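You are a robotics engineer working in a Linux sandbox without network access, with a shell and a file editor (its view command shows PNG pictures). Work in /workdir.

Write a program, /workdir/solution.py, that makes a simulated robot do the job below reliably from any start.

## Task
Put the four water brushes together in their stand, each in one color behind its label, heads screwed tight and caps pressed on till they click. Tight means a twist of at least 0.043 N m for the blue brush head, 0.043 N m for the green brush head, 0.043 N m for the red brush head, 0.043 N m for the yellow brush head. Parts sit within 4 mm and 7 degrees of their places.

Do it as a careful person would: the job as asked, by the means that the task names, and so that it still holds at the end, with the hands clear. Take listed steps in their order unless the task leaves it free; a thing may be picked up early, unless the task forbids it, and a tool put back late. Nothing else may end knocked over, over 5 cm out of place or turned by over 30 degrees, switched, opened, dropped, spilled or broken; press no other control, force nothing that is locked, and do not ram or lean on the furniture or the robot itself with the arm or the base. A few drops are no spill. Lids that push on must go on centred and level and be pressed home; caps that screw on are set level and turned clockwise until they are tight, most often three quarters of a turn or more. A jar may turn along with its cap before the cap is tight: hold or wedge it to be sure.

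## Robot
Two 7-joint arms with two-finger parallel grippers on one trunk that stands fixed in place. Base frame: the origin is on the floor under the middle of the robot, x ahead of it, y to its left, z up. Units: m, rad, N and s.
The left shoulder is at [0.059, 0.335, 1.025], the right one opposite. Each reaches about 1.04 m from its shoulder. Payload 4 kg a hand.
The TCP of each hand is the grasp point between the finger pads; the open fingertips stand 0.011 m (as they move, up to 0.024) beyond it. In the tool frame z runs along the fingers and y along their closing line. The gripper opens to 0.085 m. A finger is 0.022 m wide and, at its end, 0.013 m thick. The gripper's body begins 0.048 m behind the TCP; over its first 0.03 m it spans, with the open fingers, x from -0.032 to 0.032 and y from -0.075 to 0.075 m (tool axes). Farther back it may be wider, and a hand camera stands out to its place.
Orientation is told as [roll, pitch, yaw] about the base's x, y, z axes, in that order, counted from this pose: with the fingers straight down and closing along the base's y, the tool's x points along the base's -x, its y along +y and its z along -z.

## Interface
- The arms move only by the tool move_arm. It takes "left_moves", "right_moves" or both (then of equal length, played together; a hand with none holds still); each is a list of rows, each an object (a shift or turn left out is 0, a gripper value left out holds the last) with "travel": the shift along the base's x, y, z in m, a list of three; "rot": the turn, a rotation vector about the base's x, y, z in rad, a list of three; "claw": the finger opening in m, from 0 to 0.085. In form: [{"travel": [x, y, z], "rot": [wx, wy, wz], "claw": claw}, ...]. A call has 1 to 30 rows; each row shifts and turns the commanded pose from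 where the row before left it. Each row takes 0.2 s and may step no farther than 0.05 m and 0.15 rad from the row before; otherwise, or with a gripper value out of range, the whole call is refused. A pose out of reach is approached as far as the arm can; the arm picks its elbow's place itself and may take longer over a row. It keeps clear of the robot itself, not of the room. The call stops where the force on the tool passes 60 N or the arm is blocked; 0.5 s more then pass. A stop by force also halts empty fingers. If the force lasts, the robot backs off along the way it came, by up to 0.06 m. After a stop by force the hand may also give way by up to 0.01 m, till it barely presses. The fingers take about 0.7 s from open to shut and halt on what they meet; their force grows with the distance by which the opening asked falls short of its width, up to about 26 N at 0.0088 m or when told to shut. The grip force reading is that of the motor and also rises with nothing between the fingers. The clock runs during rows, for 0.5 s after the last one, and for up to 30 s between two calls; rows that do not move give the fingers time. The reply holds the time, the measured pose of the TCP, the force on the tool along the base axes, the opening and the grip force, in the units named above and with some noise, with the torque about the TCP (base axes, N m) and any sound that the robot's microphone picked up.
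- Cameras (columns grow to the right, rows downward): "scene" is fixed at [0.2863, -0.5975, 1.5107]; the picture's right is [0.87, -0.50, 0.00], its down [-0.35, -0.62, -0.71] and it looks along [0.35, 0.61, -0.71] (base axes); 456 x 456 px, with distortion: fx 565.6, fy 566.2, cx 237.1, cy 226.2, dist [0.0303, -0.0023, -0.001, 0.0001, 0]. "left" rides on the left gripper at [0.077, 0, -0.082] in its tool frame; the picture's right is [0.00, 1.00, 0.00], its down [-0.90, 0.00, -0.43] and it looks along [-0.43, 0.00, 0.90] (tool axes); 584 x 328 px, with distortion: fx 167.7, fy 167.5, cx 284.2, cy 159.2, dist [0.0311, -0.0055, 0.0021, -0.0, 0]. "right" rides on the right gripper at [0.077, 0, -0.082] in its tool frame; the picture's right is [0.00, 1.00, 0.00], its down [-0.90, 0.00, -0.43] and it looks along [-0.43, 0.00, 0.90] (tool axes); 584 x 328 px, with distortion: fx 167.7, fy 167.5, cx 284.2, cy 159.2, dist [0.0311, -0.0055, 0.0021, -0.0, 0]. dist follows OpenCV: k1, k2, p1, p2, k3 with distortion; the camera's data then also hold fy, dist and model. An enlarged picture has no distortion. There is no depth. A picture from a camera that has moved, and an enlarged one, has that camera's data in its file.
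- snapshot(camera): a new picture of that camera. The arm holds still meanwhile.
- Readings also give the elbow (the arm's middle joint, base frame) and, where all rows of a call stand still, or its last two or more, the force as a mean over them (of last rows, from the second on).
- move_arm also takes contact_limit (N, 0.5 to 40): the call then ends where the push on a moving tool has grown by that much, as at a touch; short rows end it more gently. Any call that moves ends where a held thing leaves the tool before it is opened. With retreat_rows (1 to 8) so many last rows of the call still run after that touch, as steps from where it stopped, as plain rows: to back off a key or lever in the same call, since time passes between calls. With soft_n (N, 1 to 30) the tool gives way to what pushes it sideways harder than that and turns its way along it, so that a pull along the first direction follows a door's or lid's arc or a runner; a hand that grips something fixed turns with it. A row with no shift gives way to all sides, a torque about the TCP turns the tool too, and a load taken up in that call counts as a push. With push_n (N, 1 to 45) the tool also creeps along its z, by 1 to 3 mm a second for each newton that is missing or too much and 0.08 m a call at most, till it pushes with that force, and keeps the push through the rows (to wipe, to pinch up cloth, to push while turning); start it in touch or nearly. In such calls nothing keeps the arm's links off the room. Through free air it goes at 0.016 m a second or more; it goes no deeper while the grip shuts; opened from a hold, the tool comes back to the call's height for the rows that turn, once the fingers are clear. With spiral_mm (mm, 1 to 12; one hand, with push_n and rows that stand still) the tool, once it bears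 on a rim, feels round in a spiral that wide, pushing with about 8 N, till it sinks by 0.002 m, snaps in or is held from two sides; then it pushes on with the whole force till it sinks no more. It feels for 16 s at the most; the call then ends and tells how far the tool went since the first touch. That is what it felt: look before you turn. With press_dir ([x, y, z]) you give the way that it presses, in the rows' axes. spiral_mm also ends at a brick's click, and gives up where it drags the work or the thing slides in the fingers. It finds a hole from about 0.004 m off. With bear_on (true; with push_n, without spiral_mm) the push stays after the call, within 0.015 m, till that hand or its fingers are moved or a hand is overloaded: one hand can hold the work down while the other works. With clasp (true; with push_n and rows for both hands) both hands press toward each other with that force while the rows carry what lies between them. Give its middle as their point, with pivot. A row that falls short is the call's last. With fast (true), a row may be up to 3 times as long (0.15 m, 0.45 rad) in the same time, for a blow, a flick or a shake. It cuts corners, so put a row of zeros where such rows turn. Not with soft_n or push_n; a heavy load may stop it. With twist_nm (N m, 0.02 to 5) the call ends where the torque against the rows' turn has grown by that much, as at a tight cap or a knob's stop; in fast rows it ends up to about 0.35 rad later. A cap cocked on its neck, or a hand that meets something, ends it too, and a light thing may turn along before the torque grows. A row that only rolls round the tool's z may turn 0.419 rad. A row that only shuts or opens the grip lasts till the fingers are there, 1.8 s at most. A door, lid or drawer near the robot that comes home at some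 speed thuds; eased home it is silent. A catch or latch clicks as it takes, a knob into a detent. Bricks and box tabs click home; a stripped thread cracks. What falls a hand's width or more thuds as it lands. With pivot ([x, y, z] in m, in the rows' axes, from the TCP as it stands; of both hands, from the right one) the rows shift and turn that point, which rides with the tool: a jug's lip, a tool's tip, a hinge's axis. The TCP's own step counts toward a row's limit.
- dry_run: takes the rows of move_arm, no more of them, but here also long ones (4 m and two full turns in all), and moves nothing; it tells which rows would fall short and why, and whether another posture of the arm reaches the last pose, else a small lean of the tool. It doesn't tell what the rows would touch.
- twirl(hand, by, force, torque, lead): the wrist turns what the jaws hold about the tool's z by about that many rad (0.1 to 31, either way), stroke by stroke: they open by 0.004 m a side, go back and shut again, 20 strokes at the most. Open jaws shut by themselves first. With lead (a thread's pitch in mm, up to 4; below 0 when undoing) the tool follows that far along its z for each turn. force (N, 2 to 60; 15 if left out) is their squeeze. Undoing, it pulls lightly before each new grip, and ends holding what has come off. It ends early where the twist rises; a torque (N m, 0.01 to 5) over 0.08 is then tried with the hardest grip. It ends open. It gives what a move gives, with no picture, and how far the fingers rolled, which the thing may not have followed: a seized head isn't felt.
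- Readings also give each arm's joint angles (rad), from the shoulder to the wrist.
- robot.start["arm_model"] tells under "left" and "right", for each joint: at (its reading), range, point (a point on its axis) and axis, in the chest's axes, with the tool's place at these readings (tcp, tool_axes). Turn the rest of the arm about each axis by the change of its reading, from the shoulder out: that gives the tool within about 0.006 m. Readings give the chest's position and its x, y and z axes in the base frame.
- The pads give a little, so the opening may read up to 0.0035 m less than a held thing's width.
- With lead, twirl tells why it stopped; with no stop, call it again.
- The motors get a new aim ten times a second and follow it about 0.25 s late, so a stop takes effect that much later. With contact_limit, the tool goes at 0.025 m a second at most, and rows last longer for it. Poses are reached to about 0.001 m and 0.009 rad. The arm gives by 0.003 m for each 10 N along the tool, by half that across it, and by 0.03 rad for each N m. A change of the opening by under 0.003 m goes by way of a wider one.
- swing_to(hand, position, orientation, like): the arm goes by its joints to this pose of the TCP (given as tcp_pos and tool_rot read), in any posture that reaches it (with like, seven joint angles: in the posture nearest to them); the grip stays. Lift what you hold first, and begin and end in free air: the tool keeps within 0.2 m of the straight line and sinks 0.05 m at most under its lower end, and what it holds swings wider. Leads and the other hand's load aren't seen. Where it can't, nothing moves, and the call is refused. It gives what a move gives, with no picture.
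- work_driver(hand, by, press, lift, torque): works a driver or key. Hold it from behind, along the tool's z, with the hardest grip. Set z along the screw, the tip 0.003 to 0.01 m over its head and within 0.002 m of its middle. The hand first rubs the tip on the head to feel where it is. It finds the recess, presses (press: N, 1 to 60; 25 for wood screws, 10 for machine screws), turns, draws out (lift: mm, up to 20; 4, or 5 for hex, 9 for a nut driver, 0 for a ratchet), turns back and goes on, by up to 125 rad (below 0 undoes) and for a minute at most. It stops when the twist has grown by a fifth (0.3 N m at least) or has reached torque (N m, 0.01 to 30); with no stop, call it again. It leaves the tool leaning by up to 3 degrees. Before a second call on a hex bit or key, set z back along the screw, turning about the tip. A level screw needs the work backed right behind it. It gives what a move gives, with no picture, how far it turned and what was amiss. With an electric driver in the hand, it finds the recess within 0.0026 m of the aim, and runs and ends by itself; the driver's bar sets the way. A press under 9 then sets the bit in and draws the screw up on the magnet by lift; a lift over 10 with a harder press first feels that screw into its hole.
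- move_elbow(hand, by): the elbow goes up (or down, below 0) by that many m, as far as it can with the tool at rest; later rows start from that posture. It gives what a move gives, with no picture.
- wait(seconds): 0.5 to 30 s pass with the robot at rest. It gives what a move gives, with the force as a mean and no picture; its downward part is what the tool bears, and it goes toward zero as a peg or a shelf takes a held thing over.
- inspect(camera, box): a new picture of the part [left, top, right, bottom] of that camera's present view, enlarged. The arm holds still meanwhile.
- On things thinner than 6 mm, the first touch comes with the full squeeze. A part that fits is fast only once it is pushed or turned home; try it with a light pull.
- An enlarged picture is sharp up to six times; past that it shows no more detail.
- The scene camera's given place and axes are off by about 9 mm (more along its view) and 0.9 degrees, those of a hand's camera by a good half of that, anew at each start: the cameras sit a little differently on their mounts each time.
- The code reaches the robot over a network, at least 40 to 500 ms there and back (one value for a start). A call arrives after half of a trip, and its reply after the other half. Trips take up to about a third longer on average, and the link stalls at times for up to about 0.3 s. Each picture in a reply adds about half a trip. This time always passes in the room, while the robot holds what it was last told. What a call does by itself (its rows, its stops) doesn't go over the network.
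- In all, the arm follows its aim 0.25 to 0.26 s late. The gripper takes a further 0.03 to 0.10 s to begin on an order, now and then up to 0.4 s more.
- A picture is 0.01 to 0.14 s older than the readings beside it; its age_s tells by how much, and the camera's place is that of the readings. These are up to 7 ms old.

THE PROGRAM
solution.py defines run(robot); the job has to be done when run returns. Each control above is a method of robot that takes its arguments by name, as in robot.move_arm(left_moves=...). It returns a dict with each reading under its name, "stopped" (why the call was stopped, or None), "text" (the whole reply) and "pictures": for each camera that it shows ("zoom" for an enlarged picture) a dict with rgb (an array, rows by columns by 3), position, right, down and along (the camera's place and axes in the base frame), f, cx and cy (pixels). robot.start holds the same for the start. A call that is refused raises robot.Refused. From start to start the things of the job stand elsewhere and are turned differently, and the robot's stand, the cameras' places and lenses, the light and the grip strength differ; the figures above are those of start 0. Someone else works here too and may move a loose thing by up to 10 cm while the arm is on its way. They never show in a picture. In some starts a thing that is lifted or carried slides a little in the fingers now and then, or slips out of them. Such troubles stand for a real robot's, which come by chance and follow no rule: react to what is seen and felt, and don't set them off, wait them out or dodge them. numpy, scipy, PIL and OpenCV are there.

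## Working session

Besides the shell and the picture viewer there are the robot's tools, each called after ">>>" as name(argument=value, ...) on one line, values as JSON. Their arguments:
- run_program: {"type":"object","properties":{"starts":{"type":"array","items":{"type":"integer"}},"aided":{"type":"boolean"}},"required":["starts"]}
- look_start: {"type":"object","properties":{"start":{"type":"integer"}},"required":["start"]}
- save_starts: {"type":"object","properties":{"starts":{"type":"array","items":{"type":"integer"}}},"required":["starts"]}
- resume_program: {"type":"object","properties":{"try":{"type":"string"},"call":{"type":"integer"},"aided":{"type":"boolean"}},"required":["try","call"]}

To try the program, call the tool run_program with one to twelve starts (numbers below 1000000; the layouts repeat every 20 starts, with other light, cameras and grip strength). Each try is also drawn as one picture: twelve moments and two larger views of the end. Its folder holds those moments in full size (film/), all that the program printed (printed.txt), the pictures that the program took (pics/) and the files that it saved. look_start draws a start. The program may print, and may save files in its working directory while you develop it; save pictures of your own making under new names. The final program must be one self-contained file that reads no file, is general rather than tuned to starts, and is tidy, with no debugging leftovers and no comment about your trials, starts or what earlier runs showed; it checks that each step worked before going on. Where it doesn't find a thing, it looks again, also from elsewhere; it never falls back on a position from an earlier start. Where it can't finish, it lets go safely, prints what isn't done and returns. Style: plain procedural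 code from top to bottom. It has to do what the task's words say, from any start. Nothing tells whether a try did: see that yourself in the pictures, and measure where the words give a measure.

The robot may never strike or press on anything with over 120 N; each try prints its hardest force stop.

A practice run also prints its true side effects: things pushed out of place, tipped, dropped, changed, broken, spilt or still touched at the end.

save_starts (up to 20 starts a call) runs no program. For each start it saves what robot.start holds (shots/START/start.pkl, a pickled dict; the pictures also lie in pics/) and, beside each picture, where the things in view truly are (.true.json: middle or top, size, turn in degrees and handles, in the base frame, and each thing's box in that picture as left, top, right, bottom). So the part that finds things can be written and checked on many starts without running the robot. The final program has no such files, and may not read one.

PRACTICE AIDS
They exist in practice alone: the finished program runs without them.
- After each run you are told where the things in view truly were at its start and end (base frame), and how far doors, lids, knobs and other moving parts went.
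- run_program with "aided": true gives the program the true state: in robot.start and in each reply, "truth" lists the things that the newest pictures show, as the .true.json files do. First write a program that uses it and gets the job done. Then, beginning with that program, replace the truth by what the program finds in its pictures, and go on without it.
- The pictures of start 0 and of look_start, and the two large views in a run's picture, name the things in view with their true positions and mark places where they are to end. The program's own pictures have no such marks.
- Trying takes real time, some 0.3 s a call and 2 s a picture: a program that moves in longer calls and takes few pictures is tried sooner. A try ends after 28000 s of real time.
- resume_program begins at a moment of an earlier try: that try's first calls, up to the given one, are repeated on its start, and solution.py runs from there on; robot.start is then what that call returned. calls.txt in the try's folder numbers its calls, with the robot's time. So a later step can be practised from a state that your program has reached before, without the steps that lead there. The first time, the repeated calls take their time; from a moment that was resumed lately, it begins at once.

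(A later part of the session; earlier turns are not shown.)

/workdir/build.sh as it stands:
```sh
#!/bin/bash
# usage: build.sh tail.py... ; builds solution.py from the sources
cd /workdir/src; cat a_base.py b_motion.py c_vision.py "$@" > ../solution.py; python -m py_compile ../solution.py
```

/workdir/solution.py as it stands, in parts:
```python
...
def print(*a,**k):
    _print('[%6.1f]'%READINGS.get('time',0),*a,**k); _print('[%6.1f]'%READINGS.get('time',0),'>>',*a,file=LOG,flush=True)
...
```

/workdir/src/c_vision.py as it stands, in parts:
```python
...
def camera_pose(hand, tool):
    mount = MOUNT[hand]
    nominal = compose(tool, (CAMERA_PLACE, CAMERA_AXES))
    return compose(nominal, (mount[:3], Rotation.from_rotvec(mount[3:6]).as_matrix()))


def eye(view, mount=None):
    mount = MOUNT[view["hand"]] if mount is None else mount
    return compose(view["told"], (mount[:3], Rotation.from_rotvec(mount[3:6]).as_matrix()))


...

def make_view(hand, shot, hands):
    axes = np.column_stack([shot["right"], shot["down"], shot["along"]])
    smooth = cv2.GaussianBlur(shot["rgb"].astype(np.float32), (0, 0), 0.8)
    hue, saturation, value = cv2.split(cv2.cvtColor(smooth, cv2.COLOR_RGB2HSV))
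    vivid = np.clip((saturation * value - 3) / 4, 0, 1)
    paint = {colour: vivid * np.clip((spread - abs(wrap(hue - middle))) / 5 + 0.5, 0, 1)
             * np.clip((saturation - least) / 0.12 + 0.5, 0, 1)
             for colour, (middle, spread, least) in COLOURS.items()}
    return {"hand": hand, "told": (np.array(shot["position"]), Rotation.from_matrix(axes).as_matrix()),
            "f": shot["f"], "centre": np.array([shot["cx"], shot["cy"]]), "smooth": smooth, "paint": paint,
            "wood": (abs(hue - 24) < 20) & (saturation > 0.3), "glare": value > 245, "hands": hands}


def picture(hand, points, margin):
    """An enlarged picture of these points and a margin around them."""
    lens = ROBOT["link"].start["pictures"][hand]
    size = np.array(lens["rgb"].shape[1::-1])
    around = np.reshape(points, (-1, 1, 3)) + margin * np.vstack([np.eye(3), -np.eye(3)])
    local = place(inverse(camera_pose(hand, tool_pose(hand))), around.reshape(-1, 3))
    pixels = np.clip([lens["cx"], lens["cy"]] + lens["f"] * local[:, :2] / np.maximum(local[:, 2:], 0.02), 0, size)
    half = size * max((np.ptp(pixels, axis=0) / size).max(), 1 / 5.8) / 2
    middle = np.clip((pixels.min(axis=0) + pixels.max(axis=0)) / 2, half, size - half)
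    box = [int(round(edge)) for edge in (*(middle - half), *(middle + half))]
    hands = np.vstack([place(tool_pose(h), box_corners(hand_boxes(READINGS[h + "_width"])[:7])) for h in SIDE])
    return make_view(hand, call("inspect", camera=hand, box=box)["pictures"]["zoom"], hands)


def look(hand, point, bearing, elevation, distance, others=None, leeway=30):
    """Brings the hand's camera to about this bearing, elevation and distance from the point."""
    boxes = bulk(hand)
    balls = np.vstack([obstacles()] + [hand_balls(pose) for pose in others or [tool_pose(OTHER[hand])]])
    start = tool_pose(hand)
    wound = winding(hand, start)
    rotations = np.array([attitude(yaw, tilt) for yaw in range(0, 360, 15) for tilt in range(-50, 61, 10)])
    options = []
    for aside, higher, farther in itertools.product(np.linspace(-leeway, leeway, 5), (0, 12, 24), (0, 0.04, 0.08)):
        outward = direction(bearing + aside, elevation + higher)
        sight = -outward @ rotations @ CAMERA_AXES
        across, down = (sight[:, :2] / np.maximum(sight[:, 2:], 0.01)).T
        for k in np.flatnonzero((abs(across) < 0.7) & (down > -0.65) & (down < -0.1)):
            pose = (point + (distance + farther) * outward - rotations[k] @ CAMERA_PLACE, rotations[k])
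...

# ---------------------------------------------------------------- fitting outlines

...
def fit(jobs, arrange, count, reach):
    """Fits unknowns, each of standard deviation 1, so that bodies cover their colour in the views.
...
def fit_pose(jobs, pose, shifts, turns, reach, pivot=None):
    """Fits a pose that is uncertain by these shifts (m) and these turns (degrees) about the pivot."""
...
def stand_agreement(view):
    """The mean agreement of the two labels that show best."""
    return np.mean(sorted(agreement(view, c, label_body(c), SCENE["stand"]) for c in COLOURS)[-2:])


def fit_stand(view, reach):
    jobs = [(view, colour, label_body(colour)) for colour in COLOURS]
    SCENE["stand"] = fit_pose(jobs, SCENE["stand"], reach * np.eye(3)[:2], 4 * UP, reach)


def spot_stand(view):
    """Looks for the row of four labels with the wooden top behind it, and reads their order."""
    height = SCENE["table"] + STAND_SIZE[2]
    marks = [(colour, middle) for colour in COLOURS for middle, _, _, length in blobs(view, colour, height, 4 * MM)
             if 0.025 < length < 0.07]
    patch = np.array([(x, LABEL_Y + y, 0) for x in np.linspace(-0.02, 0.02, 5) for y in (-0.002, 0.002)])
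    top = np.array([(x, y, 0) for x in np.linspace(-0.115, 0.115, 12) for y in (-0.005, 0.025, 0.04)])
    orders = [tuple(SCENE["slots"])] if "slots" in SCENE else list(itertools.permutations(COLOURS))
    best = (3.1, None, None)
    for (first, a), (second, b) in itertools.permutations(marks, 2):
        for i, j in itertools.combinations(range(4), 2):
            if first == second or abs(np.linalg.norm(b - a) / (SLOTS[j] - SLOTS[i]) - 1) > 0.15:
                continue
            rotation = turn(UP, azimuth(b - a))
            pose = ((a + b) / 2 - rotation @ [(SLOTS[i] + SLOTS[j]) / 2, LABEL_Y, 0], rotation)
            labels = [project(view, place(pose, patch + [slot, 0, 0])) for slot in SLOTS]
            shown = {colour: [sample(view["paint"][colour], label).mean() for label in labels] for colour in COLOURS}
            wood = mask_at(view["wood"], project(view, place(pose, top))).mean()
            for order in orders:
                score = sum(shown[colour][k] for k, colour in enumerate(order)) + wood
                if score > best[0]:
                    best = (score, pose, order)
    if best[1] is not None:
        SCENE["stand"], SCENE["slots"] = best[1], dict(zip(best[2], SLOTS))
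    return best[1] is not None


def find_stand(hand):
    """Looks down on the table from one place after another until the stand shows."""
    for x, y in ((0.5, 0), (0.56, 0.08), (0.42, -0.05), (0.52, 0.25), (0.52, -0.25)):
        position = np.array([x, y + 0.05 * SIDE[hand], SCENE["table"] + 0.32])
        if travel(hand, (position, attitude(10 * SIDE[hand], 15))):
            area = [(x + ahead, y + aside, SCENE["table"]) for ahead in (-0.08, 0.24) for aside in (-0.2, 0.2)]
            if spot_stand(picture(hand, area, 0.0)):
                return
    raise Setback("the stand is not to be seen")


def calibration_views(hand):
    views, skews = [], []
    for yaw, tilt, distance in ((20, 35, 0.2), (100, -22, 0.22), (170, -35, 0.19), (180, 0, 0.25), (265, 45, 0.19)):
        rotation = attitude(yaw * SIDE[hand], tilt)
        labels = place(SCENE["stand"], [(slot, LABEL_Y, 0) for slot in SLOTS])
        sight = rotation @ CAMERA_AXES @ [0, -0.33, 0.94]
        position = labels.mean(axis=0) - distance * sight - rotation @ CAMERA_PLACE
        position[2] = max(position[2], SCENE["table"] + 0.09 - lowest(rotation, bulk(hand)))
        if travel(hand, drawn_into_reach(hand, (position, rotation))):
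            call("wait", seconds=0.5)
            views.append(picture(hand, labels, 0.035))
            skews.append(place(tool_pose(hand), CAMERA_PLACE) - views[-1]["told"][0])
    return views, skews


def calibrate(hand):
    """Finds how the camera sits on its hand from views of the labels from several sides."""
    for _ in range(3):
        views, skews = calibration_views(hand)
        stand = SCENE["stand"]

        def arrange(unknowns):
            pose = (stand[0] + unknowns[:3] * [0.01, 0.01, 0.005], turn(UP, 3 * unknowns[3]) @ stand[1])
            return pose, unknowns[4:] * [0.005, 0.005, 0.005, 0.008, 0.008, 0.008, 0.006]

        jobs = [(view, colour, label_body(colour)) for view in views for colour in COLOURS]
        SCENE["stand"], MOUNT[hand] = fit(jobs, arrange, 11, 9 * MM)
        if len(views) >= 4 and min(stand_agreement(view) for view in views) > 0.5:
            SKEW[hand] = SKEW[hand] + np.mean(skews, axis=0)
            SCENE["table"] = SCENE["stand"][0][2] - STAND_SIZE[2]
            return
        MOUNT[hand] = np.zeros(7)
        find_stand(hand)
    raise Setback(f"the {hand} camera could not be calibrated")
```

```bash
cd /workdir && cat > src/a_base.py <<'E'
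"""Puts four water brushes together in their stand: all barrels, then all heads, then all caps.

One hand carries a part while the other hand's camera watches from the side. Things are found by
fitting the outlines of their shapes to their colour in the pictures. A pose is a pair
(position, rotation matrix) in the base frame; angles are in degrees.
"""
import itertools

import cv2
import numpy as np
from scipy.ndimage import uniform_filter1d
from scipy.spatial.transform import Rotation

MM = 0.001
AHEAD, ACROSS, UP = np.eye(3)
KINDS = ("barrel", "head", "cap")
OTHER = {"left": "right", "right": "left"}
SIDE = {"left": 1, "right": -1}

# Hue, hue tolerance and least saturation of each colour.
COLOURS = {"blue": (212, 24, 0.32), "green": (134, 26, 0.34), "red": (2, 13, 0.45), "yellow": (52, 12, 0.54)}

# A part is a stack of convex pieces (coloured or not, rings); a ring is (height, half width,
# half depth, corner radius) in mm. A part's origin is the middle of its bottom end.
SHAPES = {
    "barrel": [(True, [(0, 8, 5.5, 2.6), (1.2, 9, 6.5, 3.6), (77, 9, 6.5, 3.6), (82, 7.3, 5.3, 3)]),
               (True, [(82, 3.8, 3.8, 3.8), (87.2, 3.8, 3.8, 3.8), (90, 3, 3, 3)])],
    "head": [(True, [(0, 6.9, 6.9, 6.9), (1.2, 7.9, 7.9, 7.9), (21.5, 7.9, 7.9, 7.9), (22.5, 6.9, 6.9, 6.9)]),
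             (False, [(22.5, 4.3, 4.3, 4.3), (30, 4.3, 4.3, 4.3), (38.7, 1.8, 1.8, 1.8)])],
    "cap": [(True, [(0, 6.75, 6.75, 6.75), (4.5, 6.75, 6.75, 6.75)]),
            (False, [(4.5, 6.75, 6.75, 6.75), (8.8, 6.75, 6.75, 6.75)]),
            (True, [(8.8, 6.75, 6.75, 6.75), (40.5, 6.75, 6.75, 6.75), (42, 5.5, 5.5, 5.5)])],
}
LENGTH = {"barrel": 90 * MM, "head": 54 * MM, "cap": 42 * MM}
WIDTH = {"barrel": 18 * MM, "head": 16 * MM, "cap": 13.5 * MM}
COLOUR_MIDDLE = {"barrel": 43 * MM, "head": 11 * MM, "cap": 25 * MM}
FREE_END = {"barrel": 38 * MM, "head": 3.5 * MM, "cap": 17 * MM}

# Heights over the floor of a hole at which a part first meets its place, and at which it is home.
MOUTH = {"barrel": 30 * MM, "head": 90 * MM, "cap": 136 * MM}
SEAT = {"barrel": 0.0, "head": 82 * MM, "cap": 104 * MM}
TIGHT = 0.043

# The stand's frame has its origin in the middle of its top, x along the row and y toward the holes.
STAND_HEIGHT = 42 * MM
SLOTS = np.array([-90, -30, 30, 90]) * MM
LABEL = (24 * MM, 6.5 * MM, 2 * MM)
LABEL_Y, HOLE_Y = -27 * MM, 7 * MM
BOARD, RESTS = 8 * MM, 16 * MM

UPPER_ARM, FOREARM, HAND_LENGTH = 0.4208, 0.3143, 0.3095
JOINT_LOW = np.array([-110, 8, 22, -165, 10, -163])
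JOINT_HIGH = np.array([110, 110, 141, 165, 112, 163])
CAMERA_PLACE = np.array([0.077, 0.0, -0.082])
CAMERA_AXES = np.array([[0, 1, 0], [-0.9026, 0, -0.4305], [-0.4305, 0, 0.9026]]).T

ROBOT = {}      # the link to the robot and the places of its shoulders
READINGS = {}   # the newest readings
MOUNT = {}      # for each hand, how its camera differs from what is told of it
LOAD = {}       # for each hand, the part in it
SCENE = {}      # the table's height, the stand's pose and the order of its labels
LOOSE = {}      # by (kind, colour), the parts that were seen lying or standing about
STACKED = {}    # for each colour, how many parts are in the stand
DONE = set()    # the (kind, colour) that were checked to be home


class Setback(Exception):
    """A step did not come out as it should."""


# ---------------------------------------------------------------- geometry

def turn(axis, degrees):
    return Rotation.from_rotvec(np.radians(degrees) * np.asarray(axis, float)).as_matrix()


def rotvec(rotation):
    return Rotation.from_matrix(rotation).as_rotvec()


def unit(vector):
    return vector / np.linalg.norm(vector)


def arccos(cosine):
    return np.degrees(np.arccos(np.clip(cosine, -1, 1)))


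def azimuth(vector):
    return np.degrees(np.arctan2(vector[1], vector[0]))


def direction(bearing, elevation=0.0):
    a, e = np.radians([bearing, elevation])
    return np.array([np.cos(e) * np.cos(a), np.cos(e) * np.sin(a), np.sin(e)])


def wrap(degrees, period=360):
    return (degrees + period / 2) % period - period / 2


def attitude(yaw, tilt):
    """Tool rotation with level jaws; at yaw 0 a positive tilt points the fingers forward."""
    across, fingers = direction(yaw + 90), direction(yaw, tilt - 90)
    return np.column_stack([direction(yaw + 180, -tilt), across, fingers])


def yaw_of(rotation):
    return azimuth(rotation[:, 1]) - 90


def place(pose, points):
    return pose[0] + np.asarray(points) @ pose[1].T


def compose(a, b):
    return place(a, b[0]), a[1] @ b[1]


def inverse(pose):
    return -pose[0] @ pose[1], pose[1].T


def shifted(pose, shift):
    return pose[0] + shift, pose[1]


def ring(height, half_width, half_depth, corner):
    angles = np.radians(np.arange(6, 360, 12))
    rays = np.column_stack([np.cos(angles), np.sin(angles)])
    outline = np.sign(rays) * [half_width - corner, half_depth - corner] + corner * rays
    return np.column_stack([outline, np.full(len(rays), height)])


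def body(kind, above=0.0):
    """The pieces of a part, from this height on."""
    return [(coloured, np.maximum(MM * np.vstack([ring(*r) for r in rings]), [-1, -1, above]))
            for coloured, rings in SHAPES[kind]]


def label_body(colour):
    return [(True, ring(0, *LABEL) + [SCENE["slots"][colour], LABEL_Y, 0])]


def socket(colour, height=0.0):
    """The upright pose at this height over the floor of a colour's hole."""
    return compose(SCENE["stand"], (np.array([SCENE["slots"][colour], HOLE_Y, height - MOUTH["barrel"]]), np.eye(3)))
E
cat > src/b_motion.py <<'E'


# ---------------------------------------------------------------- the hands and the room they need

def tool_pose(hand):
    rotation = Rotation.from_euler("xyz", READINGS[hand + "_tool_rot"]).as_matrix() @ attitude(0, 0)
    return np.array(READINGS[hand + "_tcp_pos"]), rotation


def hand_boxes(opening):
    """Boxes (lower corner, upper corner) in the tool frame that enclose the hand; the pads come first."""
    half, tip = opening / 2, 0.0237 - 0.0127 * (max(opening, 0) / 0.085) ** 2.3
    finger = np.array([[[-0.011, half, tip - 0.0375], [0.011, half + 0.0075, tip]],
                       [[-0.011, half + 0.005, tip - 0.045], [0.011, half + 0.014, tip - 0.006]],
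                       [[-0.0195, half, -0.06], [0.0195, half + 0.034, tip - 0.042]]])
    mirrored = finger.copy()
    mirrored[:, :, 1] = -finger[:, ::-1, 1]
    rest = [[[-0.032, -0.06, -0.078], [0.032, 0.06, -0.048]],
            [[-0.04, -0.06, -0.15], [0.04, 0.06, -0.078]],
            [[0.058, -0.02, -0.12], [0.108, 0.02, -0.068]],
            [[-0.047, -0.048, -0.22], [0.085, 0.048, -0.15]],
            [[-0.047, -0.047, -0.35], [0.047, 0.047, -0.22]]]
    return np.concatenate([np.stack([finger, mirrored], axis=1).reshape(6, 2, 3), rest])


def bulk(hand):
    """The hand's boxes with one more for the part in it."""
    boxes, part = hand_boxes(READINGS[hand + "_width"]), LOAD[hand]
    if part is None:
        return boxes
    ends = place(part["grip"], [0 * UP, LENGTH[part["kind"]] * UP])
    return np.concatenate([boxes, [[ends.min(axis=0) - 0.007, ends.max(axis=0) + 0.007]]])


def lowest(pose, boxes):
    return pose[0][2] + np.minimum(boxes[:, 0] * pose[1][2], boxes[:, 1] * pose[1][2]).sum(axis=1).min()


def balls_at(points, radius):
    return np.column_stack([points, np.full(len(points), radius)])


def rod(pose, length, radius):
    return balls_at(place(pose, np.outer(np.linspace(radius, length - radius, int(length / 0.007)), UP)), radius)


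def hand_balls(pose):
    balls = np.array([[0, 0, 0.005, 0.025], [0, 0.02, -0.04, 0.035], [0, -0.02, -0.04, 0.035],
                      [0.083, 0, -0.094, 0.03], [0.05, 0, -0.185, 0.05]]
                     + [[0, 0, z, 0.055] for z in np.arange(-0.08, -0.36, -0.04)])
    return np.column_stack([place(pose, balls[:, :3]), balls[:, 3]])


def obstacles(skip=None):
    """Balls (x, y, z, radius) that fill the stand, the leaflet behind it, the brushes and the loose parts."""
    balls = [np.zeros((1, 4))]
    if "stand" in SCENE:
        top = [(x, y, -0.008) for x in np.linspace(-0.119, 0.119, 21) for y in np.linspace(-0.044, 0.044, 8)]
        balls += [balls_at(place(SCENE["stand"], top), 0.008), SCENE["leaflet"]]
        for colour, count in STACKED.items():
            if count and colour != skip:
                kind = KINDS[count - 1]
                balls.append(rod(socket(colour), SEAT[kind] + LENGTH[kind], 0.009))
    balls += [rod(part["pose"], LENGTH[part["kind"]], WIDTH[part["kind"]] / 2)
              for name, part in LOOSE.items() if name != skip]
    return np.vstack(balls)


def clearance(pose, boxes, balls):
    local = place(inverse(pose), balls[:, :3])[:, None]
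    beyond = np.maximum(boxes[:, 0] - local, local - boxes[:, 1])
    distance = np.linalg.norm(np.maximum(beyond, 0), axis=2) + np.minimum(beyond.max(axis=2), 0)
    return (distance.min(axis=1) - balls[:, 3]).min()


def posture(hand, pose):
    """The angles of the joints 1, 2 and 4 to 7 that reach a pose with the elbow at its highest."""
    wrist = pose[0] - HAND_LENGTH * pose[1][:, 2] - ROBOT[hand + " shoulder"]
    span = np.linalg.norm(wrist)
    lean = arccos(wrist[2] / span) - arccos((span ** 2 + UPPER_ARM ** 2 - FOREARM ** 2) / (2 * span * UPPER_ARM))
    bend = arccos((span ** 2 - UPPER_ARM ** 2 - FOREARM ** 2) / (2 * UPPER_ARM * FOREARM))
    local = attitude(azimuth(wrist), 180 - lean - bend).T @ pose[1]
    return np.array([azimuth(wrist), lean, bend,
                     -azimuth(local[:, 2]), arccos(local[2, 2]), azimuth(local[2])])


def pose_at(hand, joints):
    swivel, lean, bend, roll, pitch, spin = joints
    forearm = attitude(swivel, 180 - lean - bend)
    rotation = forearm @ Rotation.from_euler("ZYZ", [-roll, pitch, 180 - spin], degrees=True).as_matrix()
    arm = UPPER_ARM * direction(swivel, 90 - lean) + FOREARM * forearm[:, 2] + HAND_LENGTH * rotation[:, 2]
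    return ROBOT[hand + " shoulder"] + arm, rotation


def joint_angles(hand, joints):
    """A posture as the seven readings of that arm, in degrees."""
    return np.insert(joints, 2, 0) * np.where(np.arange(7) % 2, 1, -SIDE[hand])


def in_reach(hand, *poses):
    """Whether the arm reaches these poses one after the other."""
    postures = np.array([posture(hand, pose) for pose in poses])
    return ((postures > JOINT_LOW) & (postures < JOINT_HIGH)).all() and (abs(np.diff(postures, axis=0)) < 90).all()


# ---------------------------------------------------------------- moving

def call(control, **arguments):
    """Runs a control of the robot; a refusal or a part that leaves the fingers is a setback."""
    try:
        reply = getattr(ROBOT["link"], control)(**arguments)
    except ROBOT["link"].Refused as refusal:
        raise Setback(f"{control} was refused: {refusal}")
    READINGS.update(reply)
    for hand, part in LOAD.items():
        if part is not None and READINGS[hand + "_width"] < WIDTH[part["kind"]] - 7 * MM:
            LOAD[hand] = None
            SCENE["last seen"][part["kind"], part["colour"]] = tool_pose(hand)[0]
            raise Setback("it left the fingers")
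    return reply


def play(hand, rows, may_stop=False, **options):
    for first in range(0, len(rows), 30):
        reply = call("move_arm", **{hand + "_moves": rows[first:first + 30]}, **options)
        if reply["stopped"] and not may_stop:
            raise Setback(reply["stopped"])
        if reply["stopped"]:
            break
    return reply


def rows_through(poses):
    return [{"travel": (b[0] - a[0]).tolist(), "rot": rotvec(b[1] @ a[1].T).tolist()}
            for a, b in zip(poses, poses[1:])]


def line(start, goal, step):
    shift, spin = goal[0] - start[0], rotvec(goal[1] @ start[1].T)
    count = int(max(np.linalg.norm(shift) / step, np.linalg.norm(spin) / 0.14)) + 1
    return [(start[0] + s * shift, Rotation.from_rotvec(s * spin).as_matrix() @ start[1])
            for s in np.linspace(0, 1, count + 1)]


def move_to(hand, goal, step=0.035, **options):
    return play(hand, rows_through(line(tool_pose(hand), goal, step)), **options)


def move_by(hand, shift, step=0.035, **options):
    return move_to(hand, shifted(tool_pose(hand), shift), step, **options)


def set_opening(hand, opening):
    LOAD[hand] = None
    play(hand, [{"claw": opening}], may_stop=True)


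def settle(hand, goal, tolerance, tries=6):
    """Creeps up on a pose; the arm overshoots small corrections, so each takes out only a share."""
    for _ in range(tries):
        now = tool_pose(hand)
        miss, spin = goal[0] - now[0], rotvec(goal[1] @ now[1].T)
        weighted = np.linalg.norm(miss * [1, 1, 0.4])
        askew = np.linalg.norm(spin) > 0.012
        if weighted < tolerance and not askew:
            return
        share = 0.75 if weighted > 1.5 * MM else 0.5
        move_to(hand, (now[0] + share * miss, Rotation.from_rotvec(0.6 * askew * spin).as_matrix() @ now[1]))


def swing(hand, pose):
    """Goes by the joints to a pose nearby, which also sets the elbow high."""
    orientation = Rotation.from_matrix(pose[1] @ attitude(0, 0).T).as_euler("xyz")
    reply = call("swing_to", hand=hand, position=pose[0].tolist(), orientation=orientation.tolist(),
                 like=np.radians(joint_angles(hand, posture(hand, pose))).tolist())
    if reply["stopped"]:
        raise Setback(reply["stopped"])


def raised(hand, pose, floor, boxes):
    """The pose lifted until all of the hand is over the floor, and drawn into reach."""
    lifted = shifted(pose, max(0, floor - lowest(pose, boxes)) * UP)
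    outward = direction(posture(hand, pose)[0])
    choices = (shifted(lifted, step * outward) for step in sorted(np.arange(-15, 16) / 100, key=abs))
    return next((choice for choice in choices if in_reach(hand, choice)), lifted)


def route(hand, goal, least):
    """The postures of the lowest clear crossing from above the tool to above the goal, or None."""
    start, boxes = tool_pose(hand), bulk(hand)
    balls = np.vstack([obstacles(), hand_balls(tool_pose(OTHER[hand]))])
    for floor in SCENE["table"] + np.arange(least, 0.3, 0.015):
        up, down = raised(hand, start, floor, boxes), raised(hand, goal, floor, boxes)
        first, last = posture(hand, up), posture(hand, down)
        postures = np.linspace(first, last, int(max(abs(last - first) * [1, 1, 1, 0.5, 0.5, 0.2])) + 2)
        crossing = (pose_at(hand, joints) for joints in postures)
        if not all(lowest(pose, boxes) > SCENE["table"] + 0.068 and clearance(pose, boxes, balls) > 0.014
                   for pose in crossing):
            continue
        legs = [[clearance(pose, boxes, balls) for pose in line(end, over, 0.01)]
                for end, over in ((start, up), (goal, down))]
        if in_reach(hand, goal, down) and all(min(leg) > min(leg[0], 0.01) - 0.004 for leg in legs):
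            return postures
    return None


def hurry(hand, postures):
    """Follows postures in fast rows, as far as these stay away from where joints line up."""
    regular = postures[(postures[:, 1] > 12) & (postures[:, 4] > 20)]
    if len(regular) < 10:
        return
    if not np.array_equal(regular[0], postures[0]):
        swing(hand, pose_at(hand, regular[0]))
    change = regular[-1] - regular[0]
    shares = np.linspace(0, 1, int((abs(change) @ [1.5, 1.5, 1, 1, 1, 1]) / 17) + 3)[1:31]
    shares -= 0.3 * np.sin(2 * np.pi * shares) / (2 * np.pi)
    rows = rows_through([tool_pose(hand)] + [pose_at(hand, regular[0] + share * change) for share in shares])
    if "fall short" not in call("dry_run", **{hand + "_moves": rows})["text"]:
        play(hand, rows, fast=True)


def travel(hand, goal):
    """Goes up, across and down to the goal; tells whether there was a clear way."""
    usual = joint_angles(hand, posture(hand, tool_pose(hand)))
    twisted = abs(np.degrees(READINGS[hand + "_joint angles"]) - usual)[4:].max() > 90
    postures = route(hand, goal, 0.25 if twisted else 0.075)
    if postures is None:
        return False
    up, down = pose_at(hand, postures[0]), pose_at(hand, postures[-1])
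    if np.linalg.norm(up[0] - tool_pose(hand)[0]) > 3 * MM:
        move_to(hand, up)
    if not twisted:
        hurry(hand, postures)
    swing(hand, down)
    if np.linalg.norm(down[0] - goal[0]) > 2 * MM:
        move_to(hand, goal, 0.025)
    return True


def park(hand):
    position = np.array([0.46, 0.38 * SIDE[hand], SCENE["table"] + 0.22])
    if not travel(hand, (position, attitude(120 * SIDE[hand], 0))):
        raise Setback(f"the {hand} hand finds no way out")
E
python - <<'E'
import re
s=open('/workdir/src/c_vision.py').read()
a=s.index('def make_view'); b=s.index('# ---------------------------------------------------------------- fitting outlines')
new='''def make_view(hand, shot, hands):
    axes = Rotation.from_matrix(np.column_stack([shot["right"], shot["down"], shot["along"]])).as_matrix()
    smooth = cv2.GaussianBlur(shot["rgb"].astype(np.float32), (0, 0), 0.8)
    hue, saturation, value = cv2.split(cv2.cvtColor(smooth, cv2.COLOR_RGB2HSV))
    vivid = np.clip((saturation * value - 3) / 4, 0, 1)
    paint = {colour: vivid * np.clip((spread - abs(wrap(hue - middle))) / 5 + 0.5, 0, 1)
             * np.clip((saturation - least) / 0.12 + 0.5, 0, 1)
             for colour, (middle, spread, least) in COLOURS.items()}
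    return {"hand": hand, "told": (place(tool_pose(hand), CAMERA_PLACE), axes), "f": shot["f"],
            "centre": np.array([shot["cx"], shot["cy"]]), "smooth": smooth, "paint": paint,
            "wood": (abs(hue - 24) < 20) & (saturation > 0.3), "glare": value > 245, "hands": hands}


def picture(hand, points, margin):
    """An enlarged picture of these points and a margin around them."""
    lens = ROBOT["link"].start["pictures"][hand]
    size = np.array(lens["rgb"].shape[1::-1])
    around = np.reshape(points, (-1, 1, 3)) + margin * np.vstack([np.eye(3), -np.eye(3)])
    local = place(inverse(camera_pose(hand, tool_pose(hand))), around.reshape(-1, 3))
    pixels = np.clip([lens["cx"], lens["cy"]] + lens["f"] * local[:, :2] / np.maximum(local[:, 2:], 0.02), 0, size)
    half = size * max((np.ptp(pixels, axis=0) / size).max(), 1 / 5.8) / 2
    middle = np.clip((pixels.min(axis=0) + pixels.max(axis=0)) / 2, half, size - half)
    box = [int(round(edge)) for edge in (*(middle - half), *(middle + half))]
    shot = call("inspect", camera=hand, box=box)["pictures"]["zoom"]
    hands = [place(tool_pose(side), list(itertools.product(*box.T)))
             for side in SIDE for box in hand_boxes(READINGS[side + "_width"])[:7]]
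    return make_view(hand, shot, hands)


def viewpoints(hand, point, bearing, elevation, distance, leeway):
    """Tool poses from which the camera sees the point above the fingers, the best ones first."""
    now, boxes = posture(hand, tool_pose(hand)), bulk(hand)
    rotations = np.array([attitude(yaw, tilt) for yaw in range(0, 360, 15) for tilt in range(-50, 61, 10)])
    options = []
    for aside, higher, farther in itertools.product(np.linspace(-leeway, leeway, 5), (0, 12, 24), (0, 0.04, 0.08)):
        outward = direction(bearing + aside, elevation + higher)
        sight = -outward @ rotations @ CAMERA_AXES
        across, down = (sight[:, :2] / np.maximum(sight[:, 2:], 0.01)).T
        for k in np.flatnonzero((abs(across) < 0.8) & (down > -0.6) & (down < -0.15)):
            pose = (point + (distance + farther) * outward - rotations[k] @ CAMERA_PLACE, rotations[k])
            if lowest(pose, boxes) > SCENE["table"] + 0.07 and in_reach(hand, pose):
                joints = posture(hand, pose)
                cost = (abs(aside) / leeway + higher / 14 + farther / 0.05 + across[k] ** 2 + (down[k] + 0.35) ** 2
                        + abs(joints - now).max() / 200 + max(0, 30 - joints[4]) / 20)
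                options.append((cost, pose))
    return [pose for _, pose in sorted(options, key=lambda option: option[0])]


def look(hand, point, bearing, elevation, distance, leeway=30, reserved=()):
    """Brings the hand's camera to about this bearing, elevation and distance from the point."""
    boxes = bulk(hand)
    balls = np.vstack([obstacles()] + [hand_balls(pose) for pose in (tool_pose(OTHER[hand]), *reserved)])
    screens = balls[np.linalg.norm(balls[:, :2] - point[:2], axis=1) > 0.03]

    def suits(pose):
        sight = np.linspace(point, place(pose, CAMERA_PLACE), 25)[4:, None]
        free = (np.linalg.norm(sight - screens[:, :3], axis=2) - screens[:, 3]).min()
        return free > 0.01 and clearance(pose, boxes, balls) > 0.02

    choices = filter(suits, viewpoints(hand, point, bearing, elevation, distance, leeway))
    if not any(travel(hand, pose) for pose in itertools.islice(choices, 12)):
        raise Setback(f"the {hand} camera finds no place to look from")


'''
s=s[:a]+new+s[b:]
a=s.index('def calibration_views')
s=s[:a]+'''def calibration_views(hand):
    views = []
    labels = place(SCENE["stand"], [(slot, LABEL_Y, 0) for slot in SLOTS])
    for yaw, tilt, distance in ((20, 35, 0.2), (100, -22, 0.22), (170, -35, 0.19), (180, 0, 0.25), (265, 45, 0.19)):
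        for share in (1, 0.7, 0.4, 0):
            rotation = attitude(yaw * SIDE[hand], share * tilt)
            sight = rotation @ CAMERA_AXES @ [0, -0.33, 0.94]
            pose = (labels.mean(axis=0) - distance * sight - rotation @ CAMERA_PLACE, rotation)
            pose = raised(hand, pose, SCENE["table"] + 0.09, bulk(hand))
            if posture(hand, pose)[4] > 20 and travel(hand, pose):
                views.append(picture(hand, labels, 0.035))
                break
    return views


def calibrate(hand):
    """Finds how the camera sits on its hand from views of the labels from several sides."""
    for _ in range(3):
        views, stand = calibration_views(hand), SCENE["stand"]

        def arrange(unknowns):
            pose = (stand[0] + unknowns[:3] * [0.01, 0.01, 0.005], turn(UP, 3 * unknowns[3]) @ stand[1])
            return pose, unknowns[4:] * [0.005, 0.005, 0.005, 0.008, 0.008, 0.008, 0.006]

        jobs = [(view, colour, label_body(colour)) for view in views for colour in COLOURS]
        SCENE["stand"], MOUNT[hand] = fit(jobs, arrange, 11, 9 * MM)
        if len(views) >= 4 and min(stand_agreement(view) for view in views) > 0.5:
            SCENE["table"] = SCENE["stand"][0][2] - STAND_HEIGHT
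            return
        MOUNT[hand] = np.zeros(7)
        find_stand(hand)
    raise Setback(f"the {hand} camera could not be calibrated")
'''
s=s.replace('STAND_SIZE[2]','STAND_HEIGHT')
s=s.replace('''def fit_stand(view, reach):
    jobs = [(view, colour, label_body(colour)) for colour in COLOURS]
    SCENE["stand"] = fit_pose(jobs, SCENE["stand"], reach * np.eye(3)[:2], 4 * UP, reach)
''','''def fit_stand(views, reach):
    """Corrects the stand's pose, and tells whether all the views show it there."""
    jobs = [(view, colour, label_body(colour)) for view in views for colour in COLOURS]
    SCENE["stand"] = fit_pose(jobs, SCENE["stand"], reach * np.eye(3)[:2], 4 * UP, reach)
    return min(stand_agreement(view) for view in views) > 0.45
''')
s=s.replace('''        SCENE["stand"], SCENE["slots"] = best[1], dict(zip(best[2], SLOTS))
    return best[1] is not None
''','''        SCENE["stand"], SCENE["slots"] = best[1], dict(zip(best[2], SLOTS))
        leaflet = [(0.13 + 0.5 * z, y, z - STAND_HEIGHT) for y in np.linspace(-0.2, 0.2, 15)
                   for z in np.linspace(0, 0.26, 10)]
        SCENE.setdefault("leaflet", balls_at(best[1][0] + leaflet, 0.03))
    return best[1] is not None
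''')
s=s.replace('''        position = np.array([x, y + 0.05 * SIDE[hand], SCENE["table"] + 0.32])
        if travel(hand, (position, attitude(10 * SIDE[hand], 15))):''','''        pose = (np.array([x, y + 0.05 * SIDE[hand], SCENE["table"] + 0.3]), attitude(10 * SIDE[hand], 15))
        if travel(hand, raised(hand, pose, 0, bulk(hand))):''')
open('/workdir/src/c_vision.py','w').write(s.lstrip('\n').join(['\n\n','']))
E
cat > /tmp/t.py <<'E'
import sys; sys.path.insert(0,'/workdir')
import solution as S, numpy as np
np.set_printoptions(precision=3,suppress=True)
S.ROBOT['left shoulder']=np.array([.0609,.3353,1.025]); S.ROBOT['right shoulder']=np.array([.0583,-.3351,1.025])
for h,p,y,t in [('left',[.55,.3,.86],270,-35),('left',[.55,.1,.9],0,55),('right',[.55,.1,.92],-100,-20),('right',[.55,.1,.92],-210,-20)]:
    pose=(np.array(p),S.attitude(y,t)); q=S.posture(h,pose); b=S.pose_at(h,q)
    print(S.joint_angles(h,q).round(),abs(b[0]-p).max(),abs(b[1]-pose[1]).max(),np.linalg.det(pose[1]))
E
./build.sh; python /tmp/t.py
```

```text
[  24.   45.   -0.   86.   35.   68. -132.] 2.220446049250313e-16 5.725801863025381e-16 1.0
[ 45.  34.  -0. 128. 122.  43.  19.] 1.1102230246251565e-16 3.3306690738754696e-16 1.0
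[ 35.  43.   0.  70. -17.  54.  54.] 2.7755575615628914e-17 2.220446049250313e-16 0.9999999999999999
[ 51.  51.   0.  54.  21.  73. -86.] 1.1102230246251565e-16 1.2456846911163376e-16 1.0
```

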